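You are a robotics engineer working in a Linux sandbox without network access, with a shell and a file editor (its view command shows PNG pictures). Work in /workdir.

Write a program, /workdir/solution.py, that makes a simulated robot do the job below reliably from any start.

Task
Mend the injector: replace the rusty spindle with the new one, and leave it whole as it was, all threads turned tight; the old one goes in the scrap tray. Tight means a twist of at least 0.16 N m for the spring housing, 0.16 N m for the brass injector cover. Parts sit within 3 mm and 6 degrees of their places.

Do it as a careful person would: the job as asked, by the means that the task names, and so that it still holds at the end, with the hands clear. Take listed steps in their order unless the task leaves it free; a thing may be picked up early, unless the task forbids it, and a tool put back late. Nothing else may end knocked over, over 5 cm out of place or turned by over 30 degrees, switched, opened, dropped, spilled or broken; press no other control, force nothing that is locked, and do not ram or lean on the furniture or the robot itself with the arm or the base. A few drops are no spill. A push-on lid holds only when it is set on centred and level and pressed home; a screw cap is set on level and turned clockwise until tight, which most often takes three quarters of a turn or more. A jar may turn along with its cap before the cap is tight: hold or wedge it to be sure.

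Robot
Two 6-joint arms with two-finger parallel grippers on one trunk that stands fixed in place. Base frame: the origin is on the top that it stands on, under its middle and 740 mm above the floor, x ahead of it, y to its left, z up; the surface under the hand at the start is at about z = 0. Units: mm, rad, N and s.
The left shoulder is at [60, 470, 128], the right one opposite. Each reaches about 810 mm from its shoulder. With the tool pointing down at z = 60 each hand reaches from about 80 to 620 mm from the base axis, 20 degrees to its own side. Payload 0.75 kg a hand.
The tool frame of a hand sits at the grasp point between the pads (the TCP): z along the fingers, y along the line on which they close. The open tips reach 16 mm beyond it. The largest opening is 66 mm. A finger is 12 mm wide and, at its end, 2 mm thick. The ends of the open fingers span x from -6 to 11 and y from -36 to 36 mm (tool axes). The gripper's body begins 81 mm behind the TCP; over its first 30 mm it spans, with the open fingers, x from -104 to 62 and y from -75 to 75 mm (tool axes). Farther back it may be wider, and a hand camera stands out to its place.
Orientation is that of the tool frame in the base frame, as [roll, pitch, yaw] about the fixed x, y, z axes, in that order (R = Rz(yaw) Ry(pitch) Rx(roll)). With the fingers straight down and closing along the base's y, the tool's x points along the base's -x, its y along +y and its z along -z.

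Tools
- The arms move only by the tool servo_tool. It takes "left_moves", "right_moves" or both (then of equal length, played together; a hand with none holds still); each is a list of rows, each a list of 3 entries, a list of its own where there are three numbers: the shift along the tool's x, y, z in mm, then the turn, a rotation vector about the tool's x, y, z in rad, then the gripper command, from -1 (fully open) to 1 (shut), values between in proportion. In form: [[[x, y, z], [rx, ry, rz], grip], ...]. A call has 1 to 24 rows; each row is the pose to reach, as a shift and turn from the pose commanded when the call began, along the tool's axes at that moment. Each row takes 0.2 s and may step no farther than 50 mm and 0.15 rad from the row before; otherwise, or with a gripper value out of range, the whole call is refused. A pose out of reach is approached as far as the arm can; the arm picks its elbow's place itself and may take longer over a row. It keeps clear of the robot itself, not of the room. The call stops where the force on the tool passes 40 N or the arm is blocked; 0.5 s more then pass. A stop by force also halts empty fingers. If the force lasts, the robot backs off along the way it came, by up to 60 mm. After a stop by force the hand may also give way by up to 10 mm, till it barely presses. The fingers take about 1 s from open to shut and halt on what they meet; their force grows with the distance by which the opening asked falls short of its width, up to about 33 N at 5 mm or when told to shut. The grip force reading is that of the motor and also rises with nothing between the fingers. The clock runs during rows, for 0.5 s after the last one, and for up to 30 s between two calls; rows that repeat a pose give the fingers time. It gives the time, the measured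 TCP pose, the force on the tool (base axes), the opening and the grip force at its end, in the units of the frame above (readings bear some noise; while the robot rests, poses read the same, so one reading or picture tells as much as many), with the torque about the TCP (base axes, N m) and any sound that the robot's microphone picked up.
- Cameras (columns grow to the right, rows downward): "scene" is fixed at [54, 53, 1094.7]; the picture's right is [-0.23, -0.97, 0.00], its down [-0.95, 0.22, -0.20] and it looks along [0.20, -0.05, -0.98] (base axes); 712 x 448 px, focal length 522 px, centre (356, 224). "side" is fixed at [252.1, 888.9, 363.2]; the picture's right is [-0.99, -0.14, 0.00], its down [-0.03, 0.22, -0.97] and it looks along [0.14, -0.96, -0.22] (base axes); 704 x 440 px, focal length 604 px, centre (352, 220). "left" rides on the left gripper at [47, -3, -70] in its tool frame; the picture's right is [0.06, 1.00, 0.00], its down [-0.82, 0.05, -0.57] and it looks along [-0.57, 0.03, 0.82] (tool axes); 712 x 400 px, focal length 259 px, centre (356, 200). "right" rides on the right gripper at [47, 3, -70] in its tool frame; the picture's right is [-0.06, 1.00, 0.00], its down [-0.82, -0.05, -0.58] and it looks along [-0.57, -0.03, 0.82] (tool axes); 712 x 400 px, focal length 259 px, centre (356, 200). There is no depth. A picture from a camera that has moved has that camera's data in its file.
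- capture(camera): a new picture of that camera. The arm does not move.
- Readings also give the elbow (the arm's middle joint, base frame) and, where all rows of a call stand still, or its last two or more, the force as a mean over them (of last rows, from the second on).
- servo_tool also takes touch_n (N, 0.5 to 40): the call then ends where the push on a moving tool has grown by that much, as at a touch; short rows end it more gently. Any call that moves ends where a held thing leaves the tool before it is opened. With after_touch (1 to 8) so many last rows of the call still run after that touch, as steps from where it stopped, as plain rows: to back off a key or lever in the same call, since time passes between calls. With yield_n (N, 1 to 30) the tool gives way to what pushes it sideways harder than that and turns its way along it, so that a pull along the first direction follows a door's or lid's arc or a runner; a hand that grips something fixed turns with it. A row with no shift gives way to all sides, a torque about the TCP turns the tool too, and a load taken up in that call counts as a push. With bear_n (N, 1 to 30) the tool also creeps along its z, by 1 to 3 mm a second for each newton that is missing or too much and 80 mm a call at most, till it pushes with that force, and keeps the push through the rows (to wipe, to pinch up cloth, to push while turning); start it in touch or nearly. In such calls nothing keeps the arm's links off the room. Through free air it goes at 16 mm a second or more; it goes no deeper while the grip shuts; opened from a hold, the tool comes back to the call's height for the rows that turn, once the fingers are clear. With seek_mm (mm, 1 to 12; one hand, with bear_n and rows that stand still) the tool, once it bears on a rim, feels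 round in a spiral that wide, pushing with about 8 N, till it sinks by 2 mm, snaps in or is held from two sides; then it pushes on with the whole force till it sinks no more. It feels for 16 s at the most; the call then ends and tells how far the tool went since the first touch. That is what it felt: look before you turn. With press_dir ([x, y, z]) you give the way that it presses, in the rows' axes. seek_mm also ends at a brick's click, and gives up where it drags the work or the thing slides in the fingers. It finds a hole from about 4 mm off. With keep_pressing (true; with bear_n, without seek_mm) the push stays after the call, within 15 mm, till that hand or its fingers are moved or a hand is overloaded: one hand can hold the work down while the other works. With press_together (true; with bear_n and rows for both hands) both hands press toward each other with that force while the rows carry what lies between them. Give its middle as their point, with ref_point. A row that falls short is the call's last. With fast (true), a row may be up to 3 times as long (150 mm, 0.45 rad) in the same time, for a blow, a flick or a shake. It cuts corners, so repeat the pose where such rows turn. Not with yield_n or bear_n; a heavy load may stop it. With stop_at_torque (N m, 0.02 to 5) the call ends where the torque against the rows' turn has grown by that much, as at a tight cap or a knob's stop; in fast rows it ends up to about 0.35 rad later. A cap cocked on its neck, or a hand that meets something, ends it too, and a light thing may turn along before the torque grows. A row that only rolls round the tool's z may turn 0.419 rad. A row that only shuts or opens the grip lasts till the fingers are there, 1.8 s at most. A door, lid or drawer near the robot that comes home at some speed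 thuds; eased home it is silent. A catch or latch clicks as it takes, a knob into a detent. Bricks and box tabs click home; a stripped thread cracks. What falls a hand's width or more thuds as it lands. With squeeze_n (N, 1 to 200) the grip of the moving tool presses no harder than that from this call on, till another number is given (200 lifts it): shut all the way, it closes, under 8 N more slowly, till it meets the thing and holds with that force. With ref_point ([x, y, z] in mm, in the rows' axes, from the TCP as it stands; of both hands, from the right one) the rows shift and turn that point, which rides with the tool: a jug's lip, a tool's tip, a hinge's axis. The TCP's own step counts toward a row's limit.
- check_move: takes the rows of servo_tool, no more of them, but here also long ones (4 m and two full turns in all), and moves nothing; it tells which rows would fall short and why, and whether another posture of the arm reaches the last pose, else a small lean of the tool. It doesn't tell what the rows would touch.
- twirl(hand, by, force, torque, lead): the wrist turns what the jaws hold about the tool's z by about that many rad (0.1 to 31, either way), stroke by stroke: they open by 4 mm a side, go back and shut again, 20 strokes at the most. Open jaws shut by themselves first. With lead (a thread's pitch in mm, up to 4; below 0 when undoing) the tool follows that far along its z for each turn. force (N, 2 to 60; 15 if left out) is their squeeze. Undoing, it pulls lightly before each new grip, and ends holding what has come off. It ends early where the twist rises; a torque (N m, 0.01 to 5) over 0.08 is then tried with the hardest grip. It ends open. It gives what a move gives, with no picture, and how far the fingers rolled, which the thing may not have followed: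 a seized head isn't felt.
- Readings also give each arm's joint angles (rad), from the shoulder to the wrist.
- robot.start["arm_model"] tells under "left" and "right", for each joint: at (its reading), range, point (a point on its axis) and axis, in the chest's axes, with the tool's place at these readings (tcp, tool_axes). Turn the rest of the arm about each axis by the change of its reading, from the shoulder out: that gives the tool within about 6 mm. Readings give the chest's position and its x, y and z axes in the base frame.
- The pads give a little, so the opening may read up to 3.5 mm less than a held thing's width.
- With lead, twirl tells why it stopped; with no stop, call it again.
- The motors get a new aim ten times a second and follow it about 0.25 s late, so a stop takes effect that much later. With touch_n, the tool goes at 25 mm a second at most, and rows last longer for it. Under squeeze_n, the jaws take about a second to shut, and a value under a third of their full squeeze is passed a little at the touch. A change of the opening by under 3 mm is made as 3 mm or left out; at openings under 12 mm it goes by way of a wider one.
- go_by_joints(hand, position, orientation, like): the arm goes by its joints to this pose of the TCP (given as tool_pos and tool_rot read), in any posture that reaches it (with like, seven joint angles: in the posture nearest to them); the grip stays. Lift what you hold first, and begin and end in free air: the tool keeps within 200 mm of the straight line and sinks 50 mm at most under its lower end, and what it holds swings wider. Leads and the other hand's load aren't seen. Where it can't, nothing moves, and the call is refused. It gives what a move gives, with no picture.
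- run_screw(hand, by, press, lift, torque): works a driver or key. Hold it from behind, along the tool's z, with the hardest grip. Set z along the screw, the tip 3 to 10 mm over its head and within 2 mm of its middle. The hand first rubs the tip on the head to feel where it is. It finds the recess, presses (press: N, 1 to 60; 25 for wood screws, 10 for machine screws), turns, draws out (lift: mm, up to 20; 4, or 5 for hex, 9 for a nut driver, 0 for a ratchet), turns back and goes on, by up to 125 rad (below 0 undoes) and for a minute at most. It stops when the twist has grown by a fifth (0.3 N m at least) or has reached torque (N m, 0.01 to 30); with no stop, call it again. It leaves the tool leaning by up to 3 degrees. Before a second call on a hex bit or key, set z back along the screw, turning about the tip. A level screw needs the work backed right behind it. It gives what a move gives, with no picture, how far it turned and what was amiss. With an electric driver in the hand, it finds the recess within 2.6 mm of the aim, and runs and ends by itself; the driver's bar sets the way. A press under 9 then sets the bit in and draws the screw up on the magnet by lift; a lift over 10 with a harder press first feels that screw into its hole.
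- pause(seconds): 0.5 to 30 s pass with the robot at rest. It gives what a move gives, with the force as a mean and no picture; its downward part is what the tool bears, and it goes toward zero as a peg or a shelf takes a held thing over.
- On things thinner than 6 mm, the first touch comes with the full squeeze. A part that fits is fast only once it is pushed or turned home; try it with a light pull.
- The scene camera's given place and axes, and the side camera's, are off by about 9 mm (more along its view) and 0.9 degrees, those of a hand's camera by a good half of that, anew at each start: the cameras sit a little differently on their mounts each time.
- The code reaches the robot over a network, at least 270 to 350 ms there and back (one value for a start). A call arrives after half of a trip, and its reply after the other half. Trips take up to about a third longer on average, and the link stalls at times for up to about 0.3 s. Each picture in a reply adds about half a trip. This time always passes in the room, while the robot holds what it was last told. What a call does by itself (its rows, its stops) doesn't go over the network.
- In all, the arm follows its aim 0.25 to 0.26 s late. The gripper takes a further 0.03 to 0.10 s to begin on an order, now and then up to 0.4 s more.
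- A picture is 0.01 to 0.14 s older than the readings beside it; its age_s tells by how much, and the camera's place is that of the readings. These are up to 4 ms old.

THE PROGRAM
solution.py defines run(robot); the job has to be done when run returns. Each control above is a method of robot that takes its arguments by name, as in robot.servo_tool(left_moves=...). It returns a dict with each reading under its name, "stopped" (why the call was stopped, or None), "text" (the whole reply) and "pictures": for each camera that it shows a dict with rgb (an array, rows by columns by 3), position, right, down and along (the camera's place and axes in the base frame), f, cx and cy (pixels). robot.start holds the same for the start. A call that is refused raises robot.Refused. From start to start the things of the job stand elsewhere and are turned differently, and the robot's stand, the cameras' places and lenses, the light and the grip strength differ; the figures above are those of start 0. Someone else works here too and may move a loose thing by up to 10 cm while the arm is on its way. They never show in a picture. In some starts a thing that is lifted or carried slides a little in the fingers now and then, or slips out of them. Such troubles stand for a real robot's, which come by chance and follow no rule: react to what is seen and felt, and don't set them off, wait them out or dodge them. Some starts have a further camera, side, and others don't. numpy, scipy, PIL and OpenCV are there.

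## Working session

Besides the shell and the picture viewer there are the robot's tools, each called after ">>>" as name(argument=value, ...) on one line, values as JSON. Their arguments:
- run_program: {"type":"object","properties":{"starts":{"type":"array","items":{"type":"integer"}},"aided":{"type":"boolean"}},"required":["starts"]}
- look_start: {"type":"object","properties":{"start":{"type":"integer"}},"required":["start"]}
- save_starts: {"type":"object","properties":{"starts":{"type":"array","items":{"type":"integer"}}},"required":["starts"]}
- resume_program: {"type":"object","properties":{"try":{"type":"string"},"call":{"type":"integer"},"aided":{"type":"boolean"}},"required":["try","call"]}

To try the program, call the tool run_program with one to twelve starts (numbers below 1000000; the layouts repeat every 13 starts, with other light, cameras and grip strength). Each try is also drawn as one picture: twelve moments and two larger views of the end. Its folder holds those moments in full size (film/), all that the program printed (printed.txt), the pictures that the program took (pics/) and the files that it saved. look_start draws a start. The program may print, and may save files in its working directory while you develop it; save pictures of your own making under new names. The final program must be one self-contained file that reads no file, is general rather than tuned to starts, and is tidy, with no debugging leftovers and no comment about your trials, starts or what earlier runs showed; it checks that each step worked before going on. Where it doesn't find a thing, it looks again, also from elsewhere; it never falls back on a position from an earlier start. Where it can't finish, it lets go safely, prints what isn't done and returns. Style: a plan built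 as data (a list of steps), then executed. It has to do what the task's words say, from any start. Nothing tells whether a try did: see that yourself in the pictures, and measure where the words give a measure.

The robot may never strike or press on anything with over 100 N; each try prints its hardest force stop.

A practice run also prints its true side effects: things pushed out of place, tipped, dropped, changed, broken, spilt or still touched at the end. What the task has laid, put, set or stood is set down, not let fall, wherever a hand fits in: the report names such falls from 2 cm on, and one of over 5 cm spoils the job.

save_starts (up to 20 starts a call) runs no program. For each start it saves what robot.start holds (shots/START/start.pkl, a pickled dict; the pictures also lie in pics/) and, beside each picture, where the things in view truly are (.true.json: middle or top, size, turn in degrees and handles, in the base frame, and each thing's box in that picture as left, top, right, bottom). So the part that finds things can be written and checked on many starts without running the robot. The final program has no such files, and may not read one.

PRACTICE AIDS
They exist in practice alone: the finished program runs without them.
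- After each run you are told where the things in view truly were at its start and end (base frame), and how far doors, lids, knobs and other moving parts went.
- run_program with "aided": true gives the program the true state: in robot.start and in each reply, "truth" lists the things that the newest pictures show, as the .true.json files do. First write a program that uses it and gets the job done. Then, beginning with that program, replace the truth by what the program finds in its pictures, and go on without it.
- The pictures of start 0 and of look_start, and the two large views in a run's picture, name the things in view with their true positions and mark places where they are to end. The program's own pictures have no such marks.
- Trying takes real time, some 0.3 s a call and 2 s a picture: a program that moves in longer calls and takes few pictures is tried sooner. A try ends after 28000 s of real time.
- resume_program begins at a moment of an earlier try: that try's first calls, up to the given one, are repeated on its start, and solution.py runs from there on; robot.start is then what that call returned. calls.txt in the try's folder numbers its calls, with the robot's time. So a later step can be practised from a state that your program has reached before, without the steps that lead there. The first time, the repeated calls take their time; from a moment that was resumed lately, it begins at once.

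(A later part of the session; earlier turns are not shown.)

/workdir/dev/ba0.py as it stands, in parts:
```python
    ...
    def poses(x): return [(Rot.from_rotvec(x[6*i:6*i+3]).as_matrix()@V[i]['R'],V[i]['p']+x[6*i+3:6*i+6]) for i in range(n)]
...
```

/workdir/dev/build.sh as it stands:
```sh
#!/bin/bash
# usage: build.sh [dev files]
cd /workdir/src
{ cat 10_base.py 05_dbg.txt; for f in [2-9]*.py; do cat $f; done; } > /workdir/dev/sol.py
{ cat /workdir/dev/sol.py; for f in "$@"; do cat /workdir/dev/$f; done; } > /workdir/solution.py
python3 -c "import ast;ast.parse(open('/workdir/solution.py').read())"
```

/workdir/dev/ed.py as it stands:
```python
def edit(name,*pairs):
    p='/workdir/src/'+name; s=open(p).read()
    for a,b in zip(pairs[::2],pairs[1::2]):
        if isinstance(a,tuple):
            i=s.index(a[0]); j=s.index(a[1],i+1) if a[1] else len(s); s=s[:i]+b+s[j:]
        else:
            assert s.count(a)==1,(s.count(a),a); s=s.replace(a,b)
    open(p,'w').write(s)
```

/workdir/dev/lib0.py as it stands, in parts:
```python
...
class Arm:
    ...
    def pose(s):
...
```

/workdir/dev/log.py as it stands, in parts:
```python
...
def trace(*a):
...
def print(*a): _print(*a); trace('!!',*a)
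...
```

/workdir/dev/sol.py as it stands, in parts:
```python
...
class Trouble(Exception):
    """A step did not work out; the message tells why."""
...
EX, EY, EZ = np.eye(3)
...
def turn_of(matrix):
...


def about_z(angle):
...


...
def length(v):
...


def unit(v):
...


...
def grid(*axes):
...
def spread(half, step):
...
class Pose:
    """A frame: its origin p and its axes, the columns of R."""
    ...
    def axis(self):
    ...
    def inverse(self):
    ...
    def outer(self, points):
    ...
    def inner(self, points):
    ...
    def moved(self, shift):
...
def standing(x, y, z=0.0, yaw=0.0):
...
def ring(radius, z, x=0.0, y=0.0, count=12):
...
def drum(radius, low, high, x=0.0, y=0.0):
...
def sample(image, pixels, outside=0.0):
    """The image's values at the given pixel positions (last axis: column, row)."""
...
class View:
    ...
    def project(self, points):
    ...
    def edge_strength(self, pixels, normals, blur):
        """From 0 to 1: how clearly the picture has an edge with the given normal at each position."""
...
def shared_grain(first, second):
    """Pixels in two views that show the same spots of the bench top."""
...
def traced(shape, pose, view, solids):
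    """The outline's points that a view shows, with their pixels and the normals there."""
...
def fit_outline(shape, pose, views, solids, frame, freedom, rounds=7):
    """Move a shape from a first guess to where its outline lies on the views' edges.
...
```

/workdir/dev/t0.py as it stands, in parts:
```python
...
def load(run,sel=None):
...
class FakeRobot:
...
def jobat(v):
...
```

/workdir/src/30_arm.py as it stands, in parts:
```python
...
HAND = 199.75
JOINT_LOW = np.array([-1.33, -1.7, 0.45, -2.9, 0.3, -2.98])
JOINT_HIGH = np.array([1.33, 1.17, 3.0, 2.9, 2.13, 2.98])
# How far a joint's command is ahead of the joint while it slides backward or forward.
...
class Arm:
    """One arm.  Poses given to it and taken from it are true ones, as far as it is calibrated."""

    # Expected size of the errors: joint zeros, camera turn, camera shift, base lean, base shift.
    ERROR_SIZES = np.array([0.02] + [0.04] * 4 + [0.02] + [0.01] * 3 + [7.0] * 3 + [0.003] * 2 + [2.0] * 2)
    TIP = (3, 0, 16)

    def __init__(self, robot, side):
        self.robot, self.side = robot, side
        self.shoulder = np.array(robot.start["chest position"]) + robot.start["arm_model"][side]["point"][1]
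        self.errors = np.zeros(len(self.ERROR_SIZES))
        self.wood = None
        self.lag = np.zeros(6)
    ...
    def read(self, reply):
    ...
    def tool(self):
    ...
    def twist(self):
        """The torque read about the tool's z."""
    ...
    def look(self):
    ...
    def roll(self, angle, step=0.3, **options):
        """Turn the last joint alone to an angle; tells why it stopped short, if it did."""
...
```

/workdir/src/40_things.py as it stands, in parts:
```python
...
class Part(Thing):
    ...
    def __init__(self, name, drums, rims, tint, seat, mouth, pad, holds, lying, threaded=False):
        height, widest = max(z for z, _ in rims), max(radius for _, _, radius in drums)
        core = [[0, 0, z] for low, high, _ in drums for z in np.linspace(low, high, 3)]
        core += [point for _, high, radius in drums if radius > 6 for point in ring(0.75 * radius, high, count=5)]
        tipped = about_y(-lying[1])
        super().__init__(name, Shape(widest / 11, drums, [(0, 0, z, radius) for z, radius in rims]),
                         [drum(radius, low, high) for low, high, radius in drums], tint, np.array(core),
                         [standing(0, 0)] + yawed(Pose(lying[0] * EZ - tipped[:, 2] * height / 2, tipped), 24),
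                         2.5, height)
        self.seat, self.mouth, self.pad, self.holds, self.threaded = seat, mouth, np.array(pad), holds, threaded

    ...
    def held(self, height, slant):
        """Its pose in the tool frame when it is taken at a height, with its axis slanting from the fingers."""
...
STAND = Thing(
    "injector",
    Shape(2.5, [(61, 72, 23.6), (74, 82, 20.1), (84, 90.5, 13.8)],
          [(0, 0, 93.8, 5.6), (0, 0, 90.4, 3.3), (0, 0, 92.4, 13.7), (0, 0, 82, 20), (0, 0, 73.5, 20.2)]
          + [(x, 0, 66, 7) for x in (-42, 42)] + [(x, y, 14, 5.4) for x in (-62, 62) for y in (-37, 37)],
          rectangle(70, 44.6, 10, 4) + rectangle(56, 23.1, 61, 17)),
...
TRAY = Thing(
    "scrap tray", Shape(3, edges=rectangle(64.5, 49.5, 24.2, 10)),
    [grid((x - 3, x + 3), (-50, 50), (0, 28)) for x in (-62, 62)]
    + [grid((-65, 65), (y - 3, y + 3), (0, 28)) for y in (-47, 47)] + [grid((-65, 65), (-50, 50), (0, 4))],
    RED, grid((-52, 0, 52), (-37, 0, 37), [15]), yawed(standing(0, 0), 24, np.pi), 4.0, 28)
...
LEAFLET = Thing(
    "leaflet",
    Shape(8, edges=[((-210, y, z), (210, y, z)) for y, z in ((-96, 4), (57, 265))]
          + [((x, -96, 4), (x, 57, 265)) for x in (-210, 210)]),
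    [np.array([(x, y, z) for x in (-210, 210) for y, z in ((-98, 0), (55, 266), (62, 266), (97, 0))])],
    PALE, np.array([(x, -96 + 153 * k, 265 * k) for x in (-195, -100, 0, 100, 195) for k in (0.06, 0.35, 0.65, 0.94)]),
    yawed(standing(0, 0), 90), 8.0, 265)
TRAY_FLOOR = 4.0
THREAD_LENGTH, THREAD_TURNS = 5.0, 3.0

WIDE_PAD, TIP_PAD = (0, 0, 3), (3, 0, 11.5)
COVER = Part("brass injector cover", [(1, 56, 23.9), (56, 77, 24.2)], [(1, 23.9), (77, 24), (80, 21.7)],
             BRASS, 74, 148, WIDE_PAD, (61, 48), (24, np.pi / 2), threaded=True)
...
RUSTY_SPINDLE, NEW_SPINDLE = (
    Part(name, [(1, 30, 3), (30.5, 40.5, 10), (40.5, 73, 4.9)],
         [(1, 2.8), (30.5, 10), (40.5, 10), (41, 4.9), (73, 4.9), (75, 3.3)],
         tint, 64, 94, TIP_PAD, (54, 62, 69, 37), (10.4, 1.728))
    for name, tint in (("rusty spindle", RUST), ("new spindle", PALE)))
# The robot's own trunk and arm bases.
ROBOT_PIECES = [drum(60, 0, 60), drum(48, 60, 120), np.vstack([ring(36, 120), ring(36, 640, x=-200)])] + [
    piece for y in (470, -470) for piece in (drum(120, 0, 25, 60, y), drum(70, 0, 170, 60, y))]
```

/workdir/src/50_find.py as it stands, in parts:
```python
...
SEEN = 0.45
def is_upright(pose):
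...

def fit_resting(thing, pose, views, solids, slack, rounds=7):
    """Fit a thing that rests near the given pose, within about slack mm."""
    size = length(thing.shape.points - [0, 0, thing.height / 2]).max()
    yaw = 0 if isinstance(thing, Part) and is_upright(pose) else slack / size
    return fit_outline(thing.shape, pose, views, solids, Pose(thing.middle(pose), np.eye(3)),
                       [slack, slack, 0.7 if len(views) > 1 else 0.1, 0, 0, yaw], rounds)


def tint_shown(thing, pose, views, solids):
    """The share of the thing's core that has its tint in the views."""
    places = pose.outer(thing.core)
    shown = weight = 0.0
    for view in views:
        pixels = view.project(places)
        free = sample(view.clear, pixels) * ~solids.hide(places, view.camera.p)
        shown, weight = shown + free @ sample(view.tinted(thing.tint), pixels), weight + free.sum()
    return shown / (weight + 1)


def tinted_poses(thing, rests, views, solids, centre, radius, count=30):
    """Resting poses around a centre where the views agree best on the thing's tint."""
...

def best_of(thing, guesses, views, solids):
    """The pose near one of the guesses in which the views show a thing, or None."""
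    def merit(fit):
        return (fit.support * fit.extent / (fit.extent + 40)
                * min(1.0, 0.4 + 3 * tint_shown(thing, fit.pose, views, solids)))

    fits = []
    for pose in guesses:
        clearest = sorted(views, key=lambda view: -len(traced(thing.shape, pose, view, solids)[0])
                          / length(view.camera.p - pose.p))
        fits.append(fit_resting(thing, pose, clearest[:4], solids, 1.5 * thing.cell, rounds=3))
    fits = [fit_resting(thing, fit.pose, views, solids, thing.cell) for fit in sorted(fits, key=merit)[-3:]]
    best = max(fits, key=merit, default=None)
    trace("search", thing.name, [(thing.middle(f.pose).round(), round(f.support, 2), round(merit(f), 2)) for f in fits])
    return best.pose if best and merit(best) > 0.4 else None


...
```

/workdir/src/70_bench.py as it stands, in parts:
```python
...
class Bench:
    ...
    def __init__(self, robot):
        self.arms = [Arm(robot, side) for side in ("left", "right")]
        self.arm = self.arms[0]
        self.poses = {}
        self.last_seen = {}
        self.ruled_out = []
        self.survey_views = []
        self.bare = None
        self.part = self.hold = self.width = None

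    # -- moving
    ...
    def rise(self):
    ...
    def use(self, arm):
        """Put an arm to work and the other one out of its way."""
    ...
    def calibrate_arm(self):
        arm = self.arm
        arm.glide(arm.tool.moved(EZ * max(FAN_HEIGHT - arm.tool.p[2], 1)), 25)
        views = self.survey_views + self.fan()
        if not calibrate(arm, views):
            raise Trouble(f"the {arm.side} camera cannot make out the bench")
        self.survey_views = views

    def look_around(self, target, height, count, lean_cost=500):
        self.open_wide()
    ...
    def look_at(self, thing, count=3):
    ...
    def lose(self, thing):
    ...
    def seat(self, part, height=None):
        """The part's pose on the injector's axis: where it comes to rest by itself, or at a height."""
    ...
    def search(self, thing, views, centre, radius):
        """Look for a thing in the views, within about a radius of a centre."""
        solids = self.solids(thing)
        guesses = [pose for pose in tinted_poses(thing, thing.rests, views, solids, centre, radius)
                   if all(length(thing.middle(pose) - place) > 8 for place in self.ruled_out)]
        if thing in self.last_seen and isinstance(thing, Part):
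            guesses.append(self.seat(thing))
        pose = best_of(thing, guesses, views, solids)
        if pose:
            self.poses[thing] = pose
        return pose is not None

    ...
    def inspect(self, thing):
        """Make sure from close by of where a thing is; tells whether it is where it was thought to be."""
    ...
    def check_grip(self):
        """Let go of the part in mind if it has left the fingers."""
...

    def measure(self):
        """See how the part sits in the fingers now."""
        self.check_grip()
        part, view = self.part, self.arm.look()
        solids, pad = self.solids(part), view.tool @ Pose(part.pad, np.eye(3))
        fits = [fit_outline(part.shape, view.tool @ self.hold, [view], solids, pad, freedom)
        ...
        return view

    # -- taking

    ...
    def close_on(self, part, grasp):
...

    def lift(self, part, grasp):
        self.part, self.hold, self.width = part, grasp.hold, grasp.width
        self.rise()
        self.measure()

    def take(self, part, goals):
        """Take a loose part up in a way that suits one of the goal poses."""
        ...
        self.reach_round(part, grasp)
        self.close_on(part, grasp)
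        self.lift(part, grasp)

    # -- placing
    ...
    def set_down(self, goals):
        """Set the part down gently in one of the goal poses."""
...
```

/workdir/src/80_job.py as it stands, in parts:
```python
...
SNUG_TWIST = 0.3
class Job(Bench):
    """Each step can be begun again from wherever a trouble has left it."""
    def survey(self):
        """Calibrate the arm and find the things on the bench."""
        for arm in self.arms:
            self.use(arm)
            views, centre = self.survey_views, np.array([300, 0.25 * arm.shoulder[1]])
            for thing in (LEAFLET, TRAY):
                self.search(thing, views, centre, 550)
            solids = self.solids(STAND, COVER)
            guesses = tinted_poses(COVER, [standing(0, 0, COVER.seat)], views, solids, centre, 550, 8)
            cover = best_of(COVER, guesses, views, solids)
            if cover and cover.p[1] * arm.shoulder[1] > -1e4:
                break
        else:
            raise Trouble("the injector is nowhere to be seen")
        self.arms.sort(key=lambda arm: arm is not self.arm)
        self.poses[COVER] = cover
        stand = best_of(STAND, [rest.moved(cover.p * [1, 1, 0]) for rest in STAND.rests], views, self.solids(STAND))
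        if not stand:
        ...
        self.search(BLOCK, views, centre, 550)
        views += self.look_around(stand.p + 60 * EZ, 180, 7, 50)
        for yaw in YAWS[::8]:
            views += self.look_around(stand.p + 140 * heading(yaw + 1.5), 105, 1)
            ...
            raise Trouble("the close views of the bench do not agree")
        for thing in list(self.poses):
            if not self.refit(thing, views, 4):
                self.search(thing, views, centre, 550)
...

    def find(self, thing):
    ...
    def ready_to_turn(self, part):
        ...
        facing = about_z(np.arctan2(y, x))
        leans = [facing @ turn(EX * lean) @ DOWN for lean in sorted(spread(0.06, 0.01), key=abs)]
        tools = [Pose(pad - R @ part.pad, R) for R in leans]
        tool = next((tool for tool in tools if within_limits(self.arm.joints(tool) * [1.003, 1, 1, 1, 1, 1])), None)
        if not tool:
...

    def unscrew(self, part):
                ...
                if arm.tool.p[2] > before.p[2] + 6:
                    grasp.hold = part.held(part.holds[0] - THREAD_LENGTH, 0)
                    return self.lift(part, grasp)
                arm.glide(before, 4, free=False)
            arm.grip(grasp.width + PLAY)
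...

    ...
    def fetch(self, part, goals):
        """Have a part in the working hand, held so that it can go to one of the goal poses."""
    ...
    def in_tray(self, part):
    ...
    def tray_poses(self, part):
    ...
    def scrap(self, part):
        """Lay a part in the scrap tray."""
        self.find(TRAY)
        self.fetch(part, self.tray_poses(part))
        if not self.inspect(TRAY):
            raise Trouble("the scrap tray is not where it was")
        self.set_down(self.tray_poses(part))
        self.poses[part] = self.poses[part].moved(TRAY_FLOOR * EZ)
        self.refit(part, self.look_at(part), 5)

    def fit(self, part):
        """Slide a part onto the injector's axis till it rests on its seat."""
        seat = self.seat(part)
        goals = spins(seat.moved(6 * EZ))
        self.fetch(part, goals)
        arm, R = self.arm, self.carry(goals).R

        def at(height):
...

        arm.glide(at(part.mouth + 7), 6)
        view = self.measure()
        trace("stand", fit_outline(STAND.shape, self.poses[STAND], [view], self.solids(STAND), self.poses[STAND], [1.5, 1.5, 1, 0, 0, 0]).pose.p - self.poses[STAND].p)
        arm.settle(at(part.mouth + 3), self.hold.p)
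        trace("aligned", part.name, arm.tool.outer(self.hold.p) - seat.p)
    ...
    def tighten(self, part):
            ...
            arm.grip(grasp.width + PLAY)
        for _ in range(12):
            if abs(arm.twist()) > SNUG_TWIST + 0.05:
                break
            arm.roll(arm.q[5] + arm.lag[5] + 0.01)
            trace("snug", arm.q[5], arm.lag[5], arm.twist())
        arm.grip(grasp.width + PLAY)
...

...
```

View /workdir/m0.png

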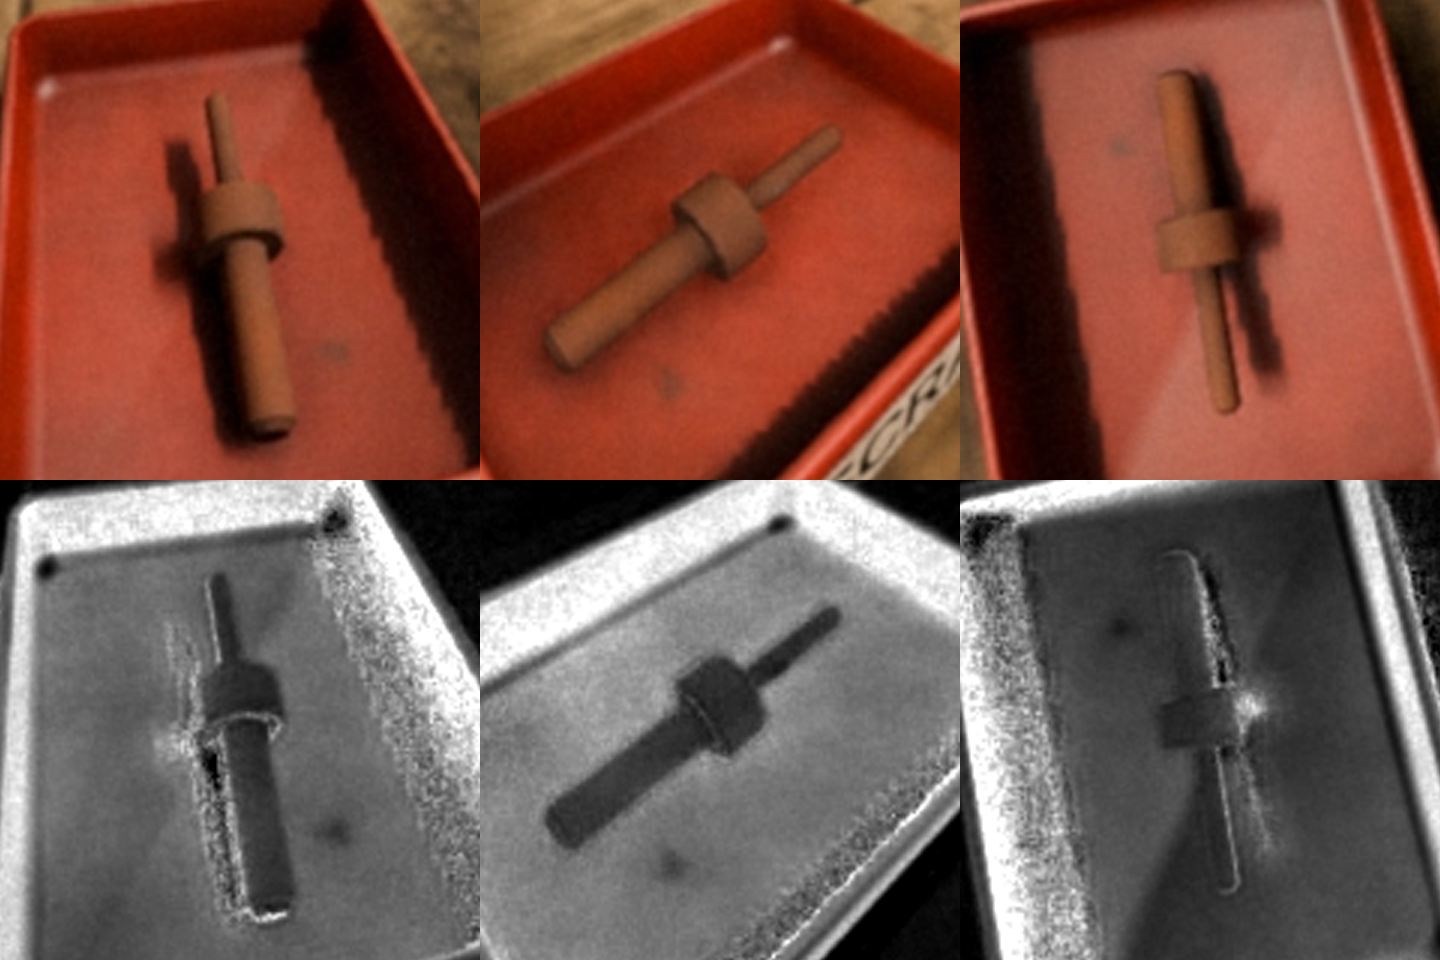

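```bash
cd /workdir/dev && python3 - <<'EOF'
from ed import edit
edit('30_arm.py','np.array([-1.33,','np.array([-1.334,','np.array([1.33,','np.array([1.334,','[0.003] * 2 + [2.0] * 2)','[0.003] * 2 + [30.0] * 2)')
edit('40_things.py',
'''        core += [point for _, high, radius in drums if radius > 6 for point in ring(0.75 * radius, high, count=5)]
''','''        core += [point for low, high, radius in drums if radius > 6
                 for point in ring(0.75 * radius, (low + high) / 2, count=5)]
''',
'''[drum(60, 0, 60), drum(48, 60, 120), np.vstack([ring(36, 120), ring(36, 640, x=-200)])]''','''[drum(72, 0, 60), drum(60, 60, 120), np.vstack([ring(50, 120), ring(50, 640, x=-200)])]''',
'TRAY_FLOOR = 4.0\n','''TRAY_FLOOR = 4.0
# Places on the tray's floor and on the stand's plate where a part can come to rest.
LEDGES = {TRAY: grid(spread(48, 3), spread(33, 3), [TRAY_FLOOR]), STAND: grid(spread(66, 3), spread(42, 3), [10])}
''')
edit('50_find.py',
('def fit_resting(','def tint_shown('),'''def fit_resting(thing, pose, views, solids, slack, rounds=7):
    """Fit a thing that rests near the given pose, within about slack mm."""
    size = length(thing.shape.points - [0, 0, thing.height / 2]).max()
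    freedom = [slack, slack, 0.7 if len(views) > 1 else 0.1, 0, 0, 0]
    if not is_upright(pose):
        freedom[4:] = 0.02 * (len(views) > 1), slack / size
    elif not isinstance(thing, Part):
        freedom[5] = slack / size
    frame = Pose(thing.middle(pose), about_z(np.arctan2(pose.axis[1], pose.axis[0])))
    return fit_outline(thing.shape, pose, views, solids, frame, freedom, rounds)


''',
'def best_of(','''def edged_poses(thing, views, solids, places, count=4):
    """Resting poses at the places whose outlines lie best on the edges in the nearest views."""
    middle = places.mean(0)
    nearest = sorted(views, key=lambda view: length(view.camera.p - middle))[:4]
    found = []
    for rest in thing.rests:
        score, extent = np.zeros(len(places)), 20
        for view in nearest:
            points, _, normals = traced(thing.shape, rest.moved(middle), view, solids)
            some = slice(None, None, len(points) // 50 + 1)
            pixels = view.project(rest.outer(points[some]) + places[:, None])
            score += view.edge_strength(pixels, normals[some], 2.0).sum(1)
            extent += pixels.shape[1]
        found.append((score.max() / extent, rest.moved(places[score.argmax()])))
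    return [pose for _, pose in sorted(found, key=lambda item: -item[0])[:count]]


def best_of(''')
edit('70_bench.py',
'''        if thing in self.last_seen and isinstance(thing, Part):
            guesses.append(self.seat(thing))
''','''        if thing in self.last_seen and isinstance(thing, Part):
            guesses.append(self.seat(thing))
            for holder in LEDGES.keys() & self.poses.keys():
                places = self.poses[holder].outer(LEDGES[holder])
                guesses += edged_poses(thing, views, self.solids(thing, holder), places)
''',
'''        self.part = self.hold = self.width = None
''','''        self.part = self.hold = self.width = self.bias = None
''',
('    def measure(self):','    # -- taking'),'''    def hold_seen(self):
        """The part's pose in the tool frame as a new picture shows it, or None."""
        view = self.arm.look()
        guess, pad = view.tool @ self.hold.moved(self.bias), view.tool @ Pose(self.part.pad, np.eye(3))
        near, far = (fit_outline(self.part.shape, guess, [view], self.solids(self.part), pad, freedom)
                     for freedom in ([2, 0.7, 2, 0.02, 0.06, 0], [4, 0.7, 7, 0.02, 0.2, 0]))
        fit = far if far.support > near.support + 0.05 else near
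        trace("measure", self.part.name, (view.tool.inverse() @ fit.pose).p - self.bias, np.degrees(turn_of((view.tool.inverse() @ fit.pose).R @ self.hold.R.T)), [round(f.support, 2) for f in (near, far)], fit.extent)
        return view.tool.inverse() @ fit.pose if fit.support > SEEN - 0.1 else None

    def measure(self):
        """See how the part sits in the fingers now."""
        self.check_grip()
        seen = self.hold_seen()
        if seen:
            self.hold = seen.moved(-self.bias)
        self.poses[self.part] = self.arm.tool @ self.hold

''',
('    def lift(self, part, grasp):','    def take('),'''    def lift(self, part, hold):
        self.part, self.hold, self.width = part, hold, self.arm.width + 1
        self.rise()
        self.measure()

''',
'''        self.close_on(part, grasp)
        self.lift(part, grasp)
''','''        known = self.arm.tool.inner(part.middle(self.poses[part]))
        self.close_on(part, grasp)
        self.part, self.hold, self.bias = part, grasp.hold, np.zeros(3)
        seen = self.hold_seen()
        if seen:
            sight = unit(known - self.arm.mount.p)
            self.bias = sight * np.clip(sight @ (part.middle(seen) - known), -3, 3)
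            trace("bias", part.name, self.bias, part.middle(seen) - known)
        self.lift(part, (seen or grasp.hold).moved(-self.bias))
''')
edit('80_job.py',
('        for arm in self.arms:\n            self.use(arm)\n            views, centre','        self.poses[COVER] = cover'),'''        for arm in self.arms:
            self.use(arm)
            views, centre = self.survey_views, np.array([300, 0.25 * arm.shoulder[1]])
            for thing in (LEAFLET, TRAY):
                self.search(thing, views, centre, 550)
            solids = self.solids(STAND, COVER)
            guesses = tinted_poses(COVER, [standing(0, 0, COVER.seat)], views, solids, centre, 550, 12)
            cover = best_of(COVER, guesses, views, solids)
            if cover:
                break
        else:
            raise Trouble("the injector is nowhere to be seen")
        self.arms.sort(key=lambda arm: length(arm.shoulder - cover.p))
        self.use(self.arms[0])
''',
'''        views += self.look_around(stand.p + 60 * EZ, 180, 7, 50)
''','''        views = [view for view in self.survey_views if view.arm is self.arm]
        views += self.look_around(stand.p + 60 * EZ, 180, 7, 50)
''',
'''        for thing in list(self.poses):
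''','''        self.survey_views = views
        for thing in list(self.poses):
''',
'spread(0.06, 0.01)','spread(0.13, 0.005)','[1.003, 1, 1, 1, 1, 1]','[1.002, 1, 1, 1, 1, 1]',
'''                    grasp.hold = part.held(part.holds[0] - THREAD_LENGTH, 0)
                    return self.lift(part, grasp)
''','''                    self.bias = np.zeros(3)
                    return self.lift(part, part.held(part.holds[0] - THREAD_LENGTH, 0))
''',
('        self.find(TRAY)\n','    def fit(self'),'''        self.find(TRAY)
        if not self.part:
            self.find(part)
            if self.in_tray(part):
                return
        self.fetch(part, self.tray_poses(part))
        if not self.inspect(TRAY):
            raise Trouble("the scrap tray is not where it was")
        self.set_down(self.tray_poses(part))
        views = self.look_at(TRAY)
        self.lose(part)
        if not self.search(part, views, self.last_seen[part], 150) or not self.in_tray(part):
            raise Trouble(f"the {part.name} is not in the tray")

''',
'''        view = self.measure()
        trace("stand", fit_outline(STAND.shape, self.poses[STAND], [view], self.solids(STAND), self.poses[STAND], [1.5, 1.5, 1, 0, 0, 0]).pose.p - self.poses[STAND].p)
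''','''        self.measure()
''',
'''            if abs(arm.twist()) > SNUG_TWIST + 0.05:
                break
            arm.roll(arm.q[5] + arm.lag[5] + 0.01)
''','''            if -arm.twist() > SNUG_TWIST + 0.05:
                break
            arm.roll(arm.q[5] + arm.lag[5] + 0.007)
''','for _ in range(12):','for _ in range(16):')
EOF
cd .. && dev/build.sh log.py && cd dev && cat > t8.py <<'EOF'
from t0 import *
def woodof(V):
    c=[]
    for a,b in zip(V,V[1:]+V[:1]):
        pa,pb=shared_grain(a,b)
        if len(pa): c.append(sample(cv2.blur(a.rgb,(15,15)),pa))
    return np.median(np.vstack(c),0)
for run in [f'012_start{s}' for s in range(1,13)]+['016_start3']:
    V=load(run,range(11)); w=woodof(V)
    for v in V: v.arm.wood=w
    j=Job(FakeRobot()); c=np.array([300,117.]); print(run)
    sol.trace=lambda *a:None
    for t in (LEAFLET,TRAY): j.search(t,V,c,550)
    sol.trace=trace
    S=j.solids(); g=tinted_poses(COVER,[standing(0,0,74)],V,S,c,550,12); p=best_of(COVER,g,V,S)
    print([i for i,x in enumerate(g) if p and length(x.p-p.p)<12],[round(length(x.p-p.p),1) for x in g if p and length(x.p-p.p)<12])
D=pickle.load(open('/workdir/runs/016_start0/views.pkl','rb'))
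ids=[i for i,d in enumerate(D) if d['tag'].startswith('lay')][-3:]
V=load('016_start0',ids); j=jobat(V[0]); j.lose(RUSTY_SPINDLE); t=time.time(); print(j.search(RUSTY_SPINDLE,V,j.last_seen[RUSTY_SPINDLE],150),time.time()-t)
EOF
python3 t8.py
```

```text
012_start1
search brass injector cover [(array([ 569., -199.,  113.]), 0.3, 0.28), (array([ 548., -174.,  114.]), 0.31, 0.29), (array([235., 188., 115.]), 0.8, 0.78)]
[0] [np.float64(4.6)]
012_start2
search brass injector cover [(array([ 499., -161.,  114.]), 0.22, 0.22), (array([ 461., -150.,  114.]), 0.21, 0.21), (array([ 477., -166.,  114.]), 0.25, 0.25)]
[] []
012_start3
search brass injector cover [(array([ 476., -239.,  115.]), 0.24, 0.23), (array([ 428., -222.,  114.]), 0.25, 0.24), (array([127., 138., 115.]), 0.78, 0.75)]
[] []
012_start4
search brass injector cover [(array([ 452., -161.,  115.]), 0.24, 0.23), (array([474., 261., 114.]), 0.29, 0.25), (array([472., 287., 115.]), 0.24, 0.22)]
[] []
012_start5
search brass injector cover [(array([ 535., -145.,  115.]), 0.3, 0.29), (array([ 560., -182.,  116.]), 0.33, 0.31), (array([240., 189., 115.]), 0.74, 0.73)]
[0] [np.float64(4.9)]
012_start6
search brass injector cover [(array([507., -85., 115.]), 0.23, 0.22), (array([ 571., -172.,  114.]), 0.27, 0.25), (array([236., 198., 114.]), 0.69, 0.67)]
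[0] [np.float64(6.4)]
012_start7
search brass injector cover [(array([ 510., -208.,  114.]), 0.23, 0.22), (array([ 498., -199.,  114.]), 0.21, 0.2), (array([ 456., -155.,  115.]), 0.27, 0.27)]
[] []
012_start8
search brass injector cover [(array([ 537., -217.,  114.]), 0.27, 0.26), (array([ 510., -132.,  114.]), 0.24, 0.23), (array([194., 199., 114.]), 0.76, 0.74)]
[0] [np.float64(6.3)]
012_start9
search brass injector cover [(array([ 590., -171.,  114.]), 0.29, 0.27), (array([ 582., -160.,  115.]), 0.3, 0.28), (array([ 557., -127.,  114.]), 0.31, 0.3)]
[] []
012_start10
search brass injector cover [(array([ 475., -173.,  114.]), 0.23, 0.23), (array([ 463., -250.,  114.]), 0.26, np.float32(0.25)), (array([ 499., -129.,  115.]), 0.27, 0.26)]
[] []
012_start11
search brass injector cover [(array([ 549., -119.,  115.]), 0.26, 0.25), (array([ 581., -161.,  114.]), 0.3, 0.28), (array([246., 200., 115.]), 0.74, 0.72)]
[0] [np.float64(5.3)]
012_start12
search brass injector cover [(array([ 663., -167.,  114.]), 0.3, 0.28), (array([ 676., -182.,  113.]), 0.33, 0.31), (array([344., 197., 115.]), 0.76, 0.74)]
[] []
016_start3
search brass injector cover [(array([107., 135., 114.]), 0.22, 0.21), (array([ 477., -279.,  114.]), 0.22, 0.22), (array([ 470., -198.,  115.]), 0.25, 0.24)]
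[] []
search rusty spindle [(array([439., -11.,  13.]), 0.35, 0.34), (array([439.,  -8.,  14.]), 0.61, 0.59), (array([439.,  -8.,  14.]), 0.61, 0.59)]
True 2.0403881072998047
```

```bash
cd /workdir/dev && python3 - <<'EOF'
from ed import edit
edit('40_things.py','''                         2.5, height)''','''                         max(2.5, widest / 4.5), height)''')
EOF
cd .. && dev/build.sh log.py && cd dev && sed -i 's/^D=pickle.*$/sys.exit()/' t8.py && python3 - <<'EOF'
s=open('t8.py').read()
s=s.replace("sys.exit()","    g=tinted_poses(STAND,STAND.rests,V,S,c,550,12); print('   stand',[round(length(x.p[:2]-p.p[:2])) for x in g] if p else g[0].p)\nsys.exit()")
open('t8.py','w').write(s)
EOF
python3 t8.py
```

```text
012_start1
search brass injector cover [(array([ 263., -267.,  113.]), 0.31, np.float32(0.24)), (array([ 558., -189.,  115.]), 0.37, 0.35), (array([235., 188., 115.]), 0.8, 0.78)]
[0] [np.float64(5.0)]
   stand [3, 249, 234, 74, 245, 21, 256, 18, 19, 230, 255, 39]
012_start2
search brass injector cover [(array([ 503., -282.,  114.]), 0.18, 0.17), (array([ 476., -165.,  114.]), 0.25, 0.25), (array([147., 202., 114.]), 0.77, 0.74)]
[] []
   stand [3, 238, 244, 225, 253, 22, 225, 23, 30, 237, 36, 276]
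012_start3
search brass injector cover [(array([ 464., -242.,  115.]), 0.23, 0.23), (array([ 204., -299.,  114.]), 0.28, np.float32(0.22)), (array([127., 138., 116.]), 0.78, 0.75)]
[] []
   stand [4, 247, 235, 20, 16, 256, 14, 257, 228, 239, 72, 247]
012_start4
search brass injector cover [(array([459., 333., 112.]), 0.32, 0.28), (array([ 451., -235.,  114.]), 0.27, 0.27), (array([138., 200., 114.]), 0.7, 0.68)]
[] []
   stand [4, 236, 231, 244, 226, 253, 24, 264, 238, 25, 278, 28]
012_start5
search brass injector cover [(array([ 563., -276.,  114.]), 0.25, 0.24), (array([ 537., -147.,  114.]), 0.3, 0.29), (array([240., 189., 115.]), 0.74, 0.73)]
[0] [np.float64(5.5)]
   stand [3, 245, 243, 243, 70, 19, 229, 39, 251, 18, 12, 237]
012_start6
search brass injector cover [(array([461., 130., 115.]), 0.18, np.float32(0.13)), (array([ 540., -129.,  115.]), 0.27, 0.26), (array([236., 198., 114.]), 0.69, 0.67)]
[0] [np.float64(9.3)]
   stand [3, 173, 173, 71, 17, 25, 155, 261, 18, 188, 38, 285]
012_start7
search brass injector cover [(array([ 457., -156.,  116.]), 0.28, 0.27), (array([ 456., -232.,  115.]), 0.28, 0.27), (array([141., 201., 114.]), 0.77, 0.74)]
[] []
   stand [2, 251, 25, 242, 224, 224, 240, 273, 251, 25, 18, 21]
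012_start8
search brass injector cover [(array([484.,  61., 114.]), 0.3, 0.26), (array([ 538., -172.,  115.]), 0.23, 0.22), (array([194., 199., 115.]), 0.76, 0.74)]
[0] [np.float64(8.2)]
   stand [4, 238, 243, 72, 229, 18, 23, 252, 246, 24, 240, 40]
012_start9
search brass injector cover [(array([492.,  64., 114.]), 0.25, np.float32(0.22)), (array([ 554., -123.,  115.]), 0.32, 0.3), (array([248., 202., 114.]), 0.74, 0.72)]
[0] [np.float64(9.3)]
   stand [3, 245, 242, 242, 70, 17, 253, 41, 264, 237, 9, 15]
012_start10
search brass injector cover [(array([ 523., -259.,  114.]), 0.25, 0.24), (array([ 502., -133.,  114.]), 0.28, 0.27), (array([184., 198., 114.]), 0.76, 0.74)]
[] []
   stand [4, 249, 246, 232, 228, 27, 290, 254, 265, 70, 236, 279]
012_start11
search brass injector cover [(array([ 645., -278.,  115.]), 0.24, 0.23), (array([ 579., -158.,  115.]), 0.3, 0.29), (array([246., 200., 115.]), 0.74, 0.72)]
[0] [np.float64(4.7)]
   stand [1, 248, 231, 245, 72, 17, 254, 264, 238, 22, 39, 17]
012_start12
search brass injector cover [(array([ 279., -288.,  114.]), 0.27, np.float32(0.17)), (array([ 637., -138.,  113.]), 0.26, 0.25), (array([344., 197., 115.]), 0.76, 0.74)]
[] []
   stand [3, 248, 245, 14, 245, 23, 15, 23, 70, 231, 10, 257]
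016_start3
search brass injector cover [(array([ 462., -237.,  114.]), 0.24, 0.24), (array([ 210., -331.,  114.]), 0.29, np.float32(0.23)), (array([127., 138., 114.]), 0.74, 0.72)]
[0] [np.float64(11.3)]
   stand [4, 250, 232, 254, 16, 21, 265, 15, 28, 239, 247, 228]
```

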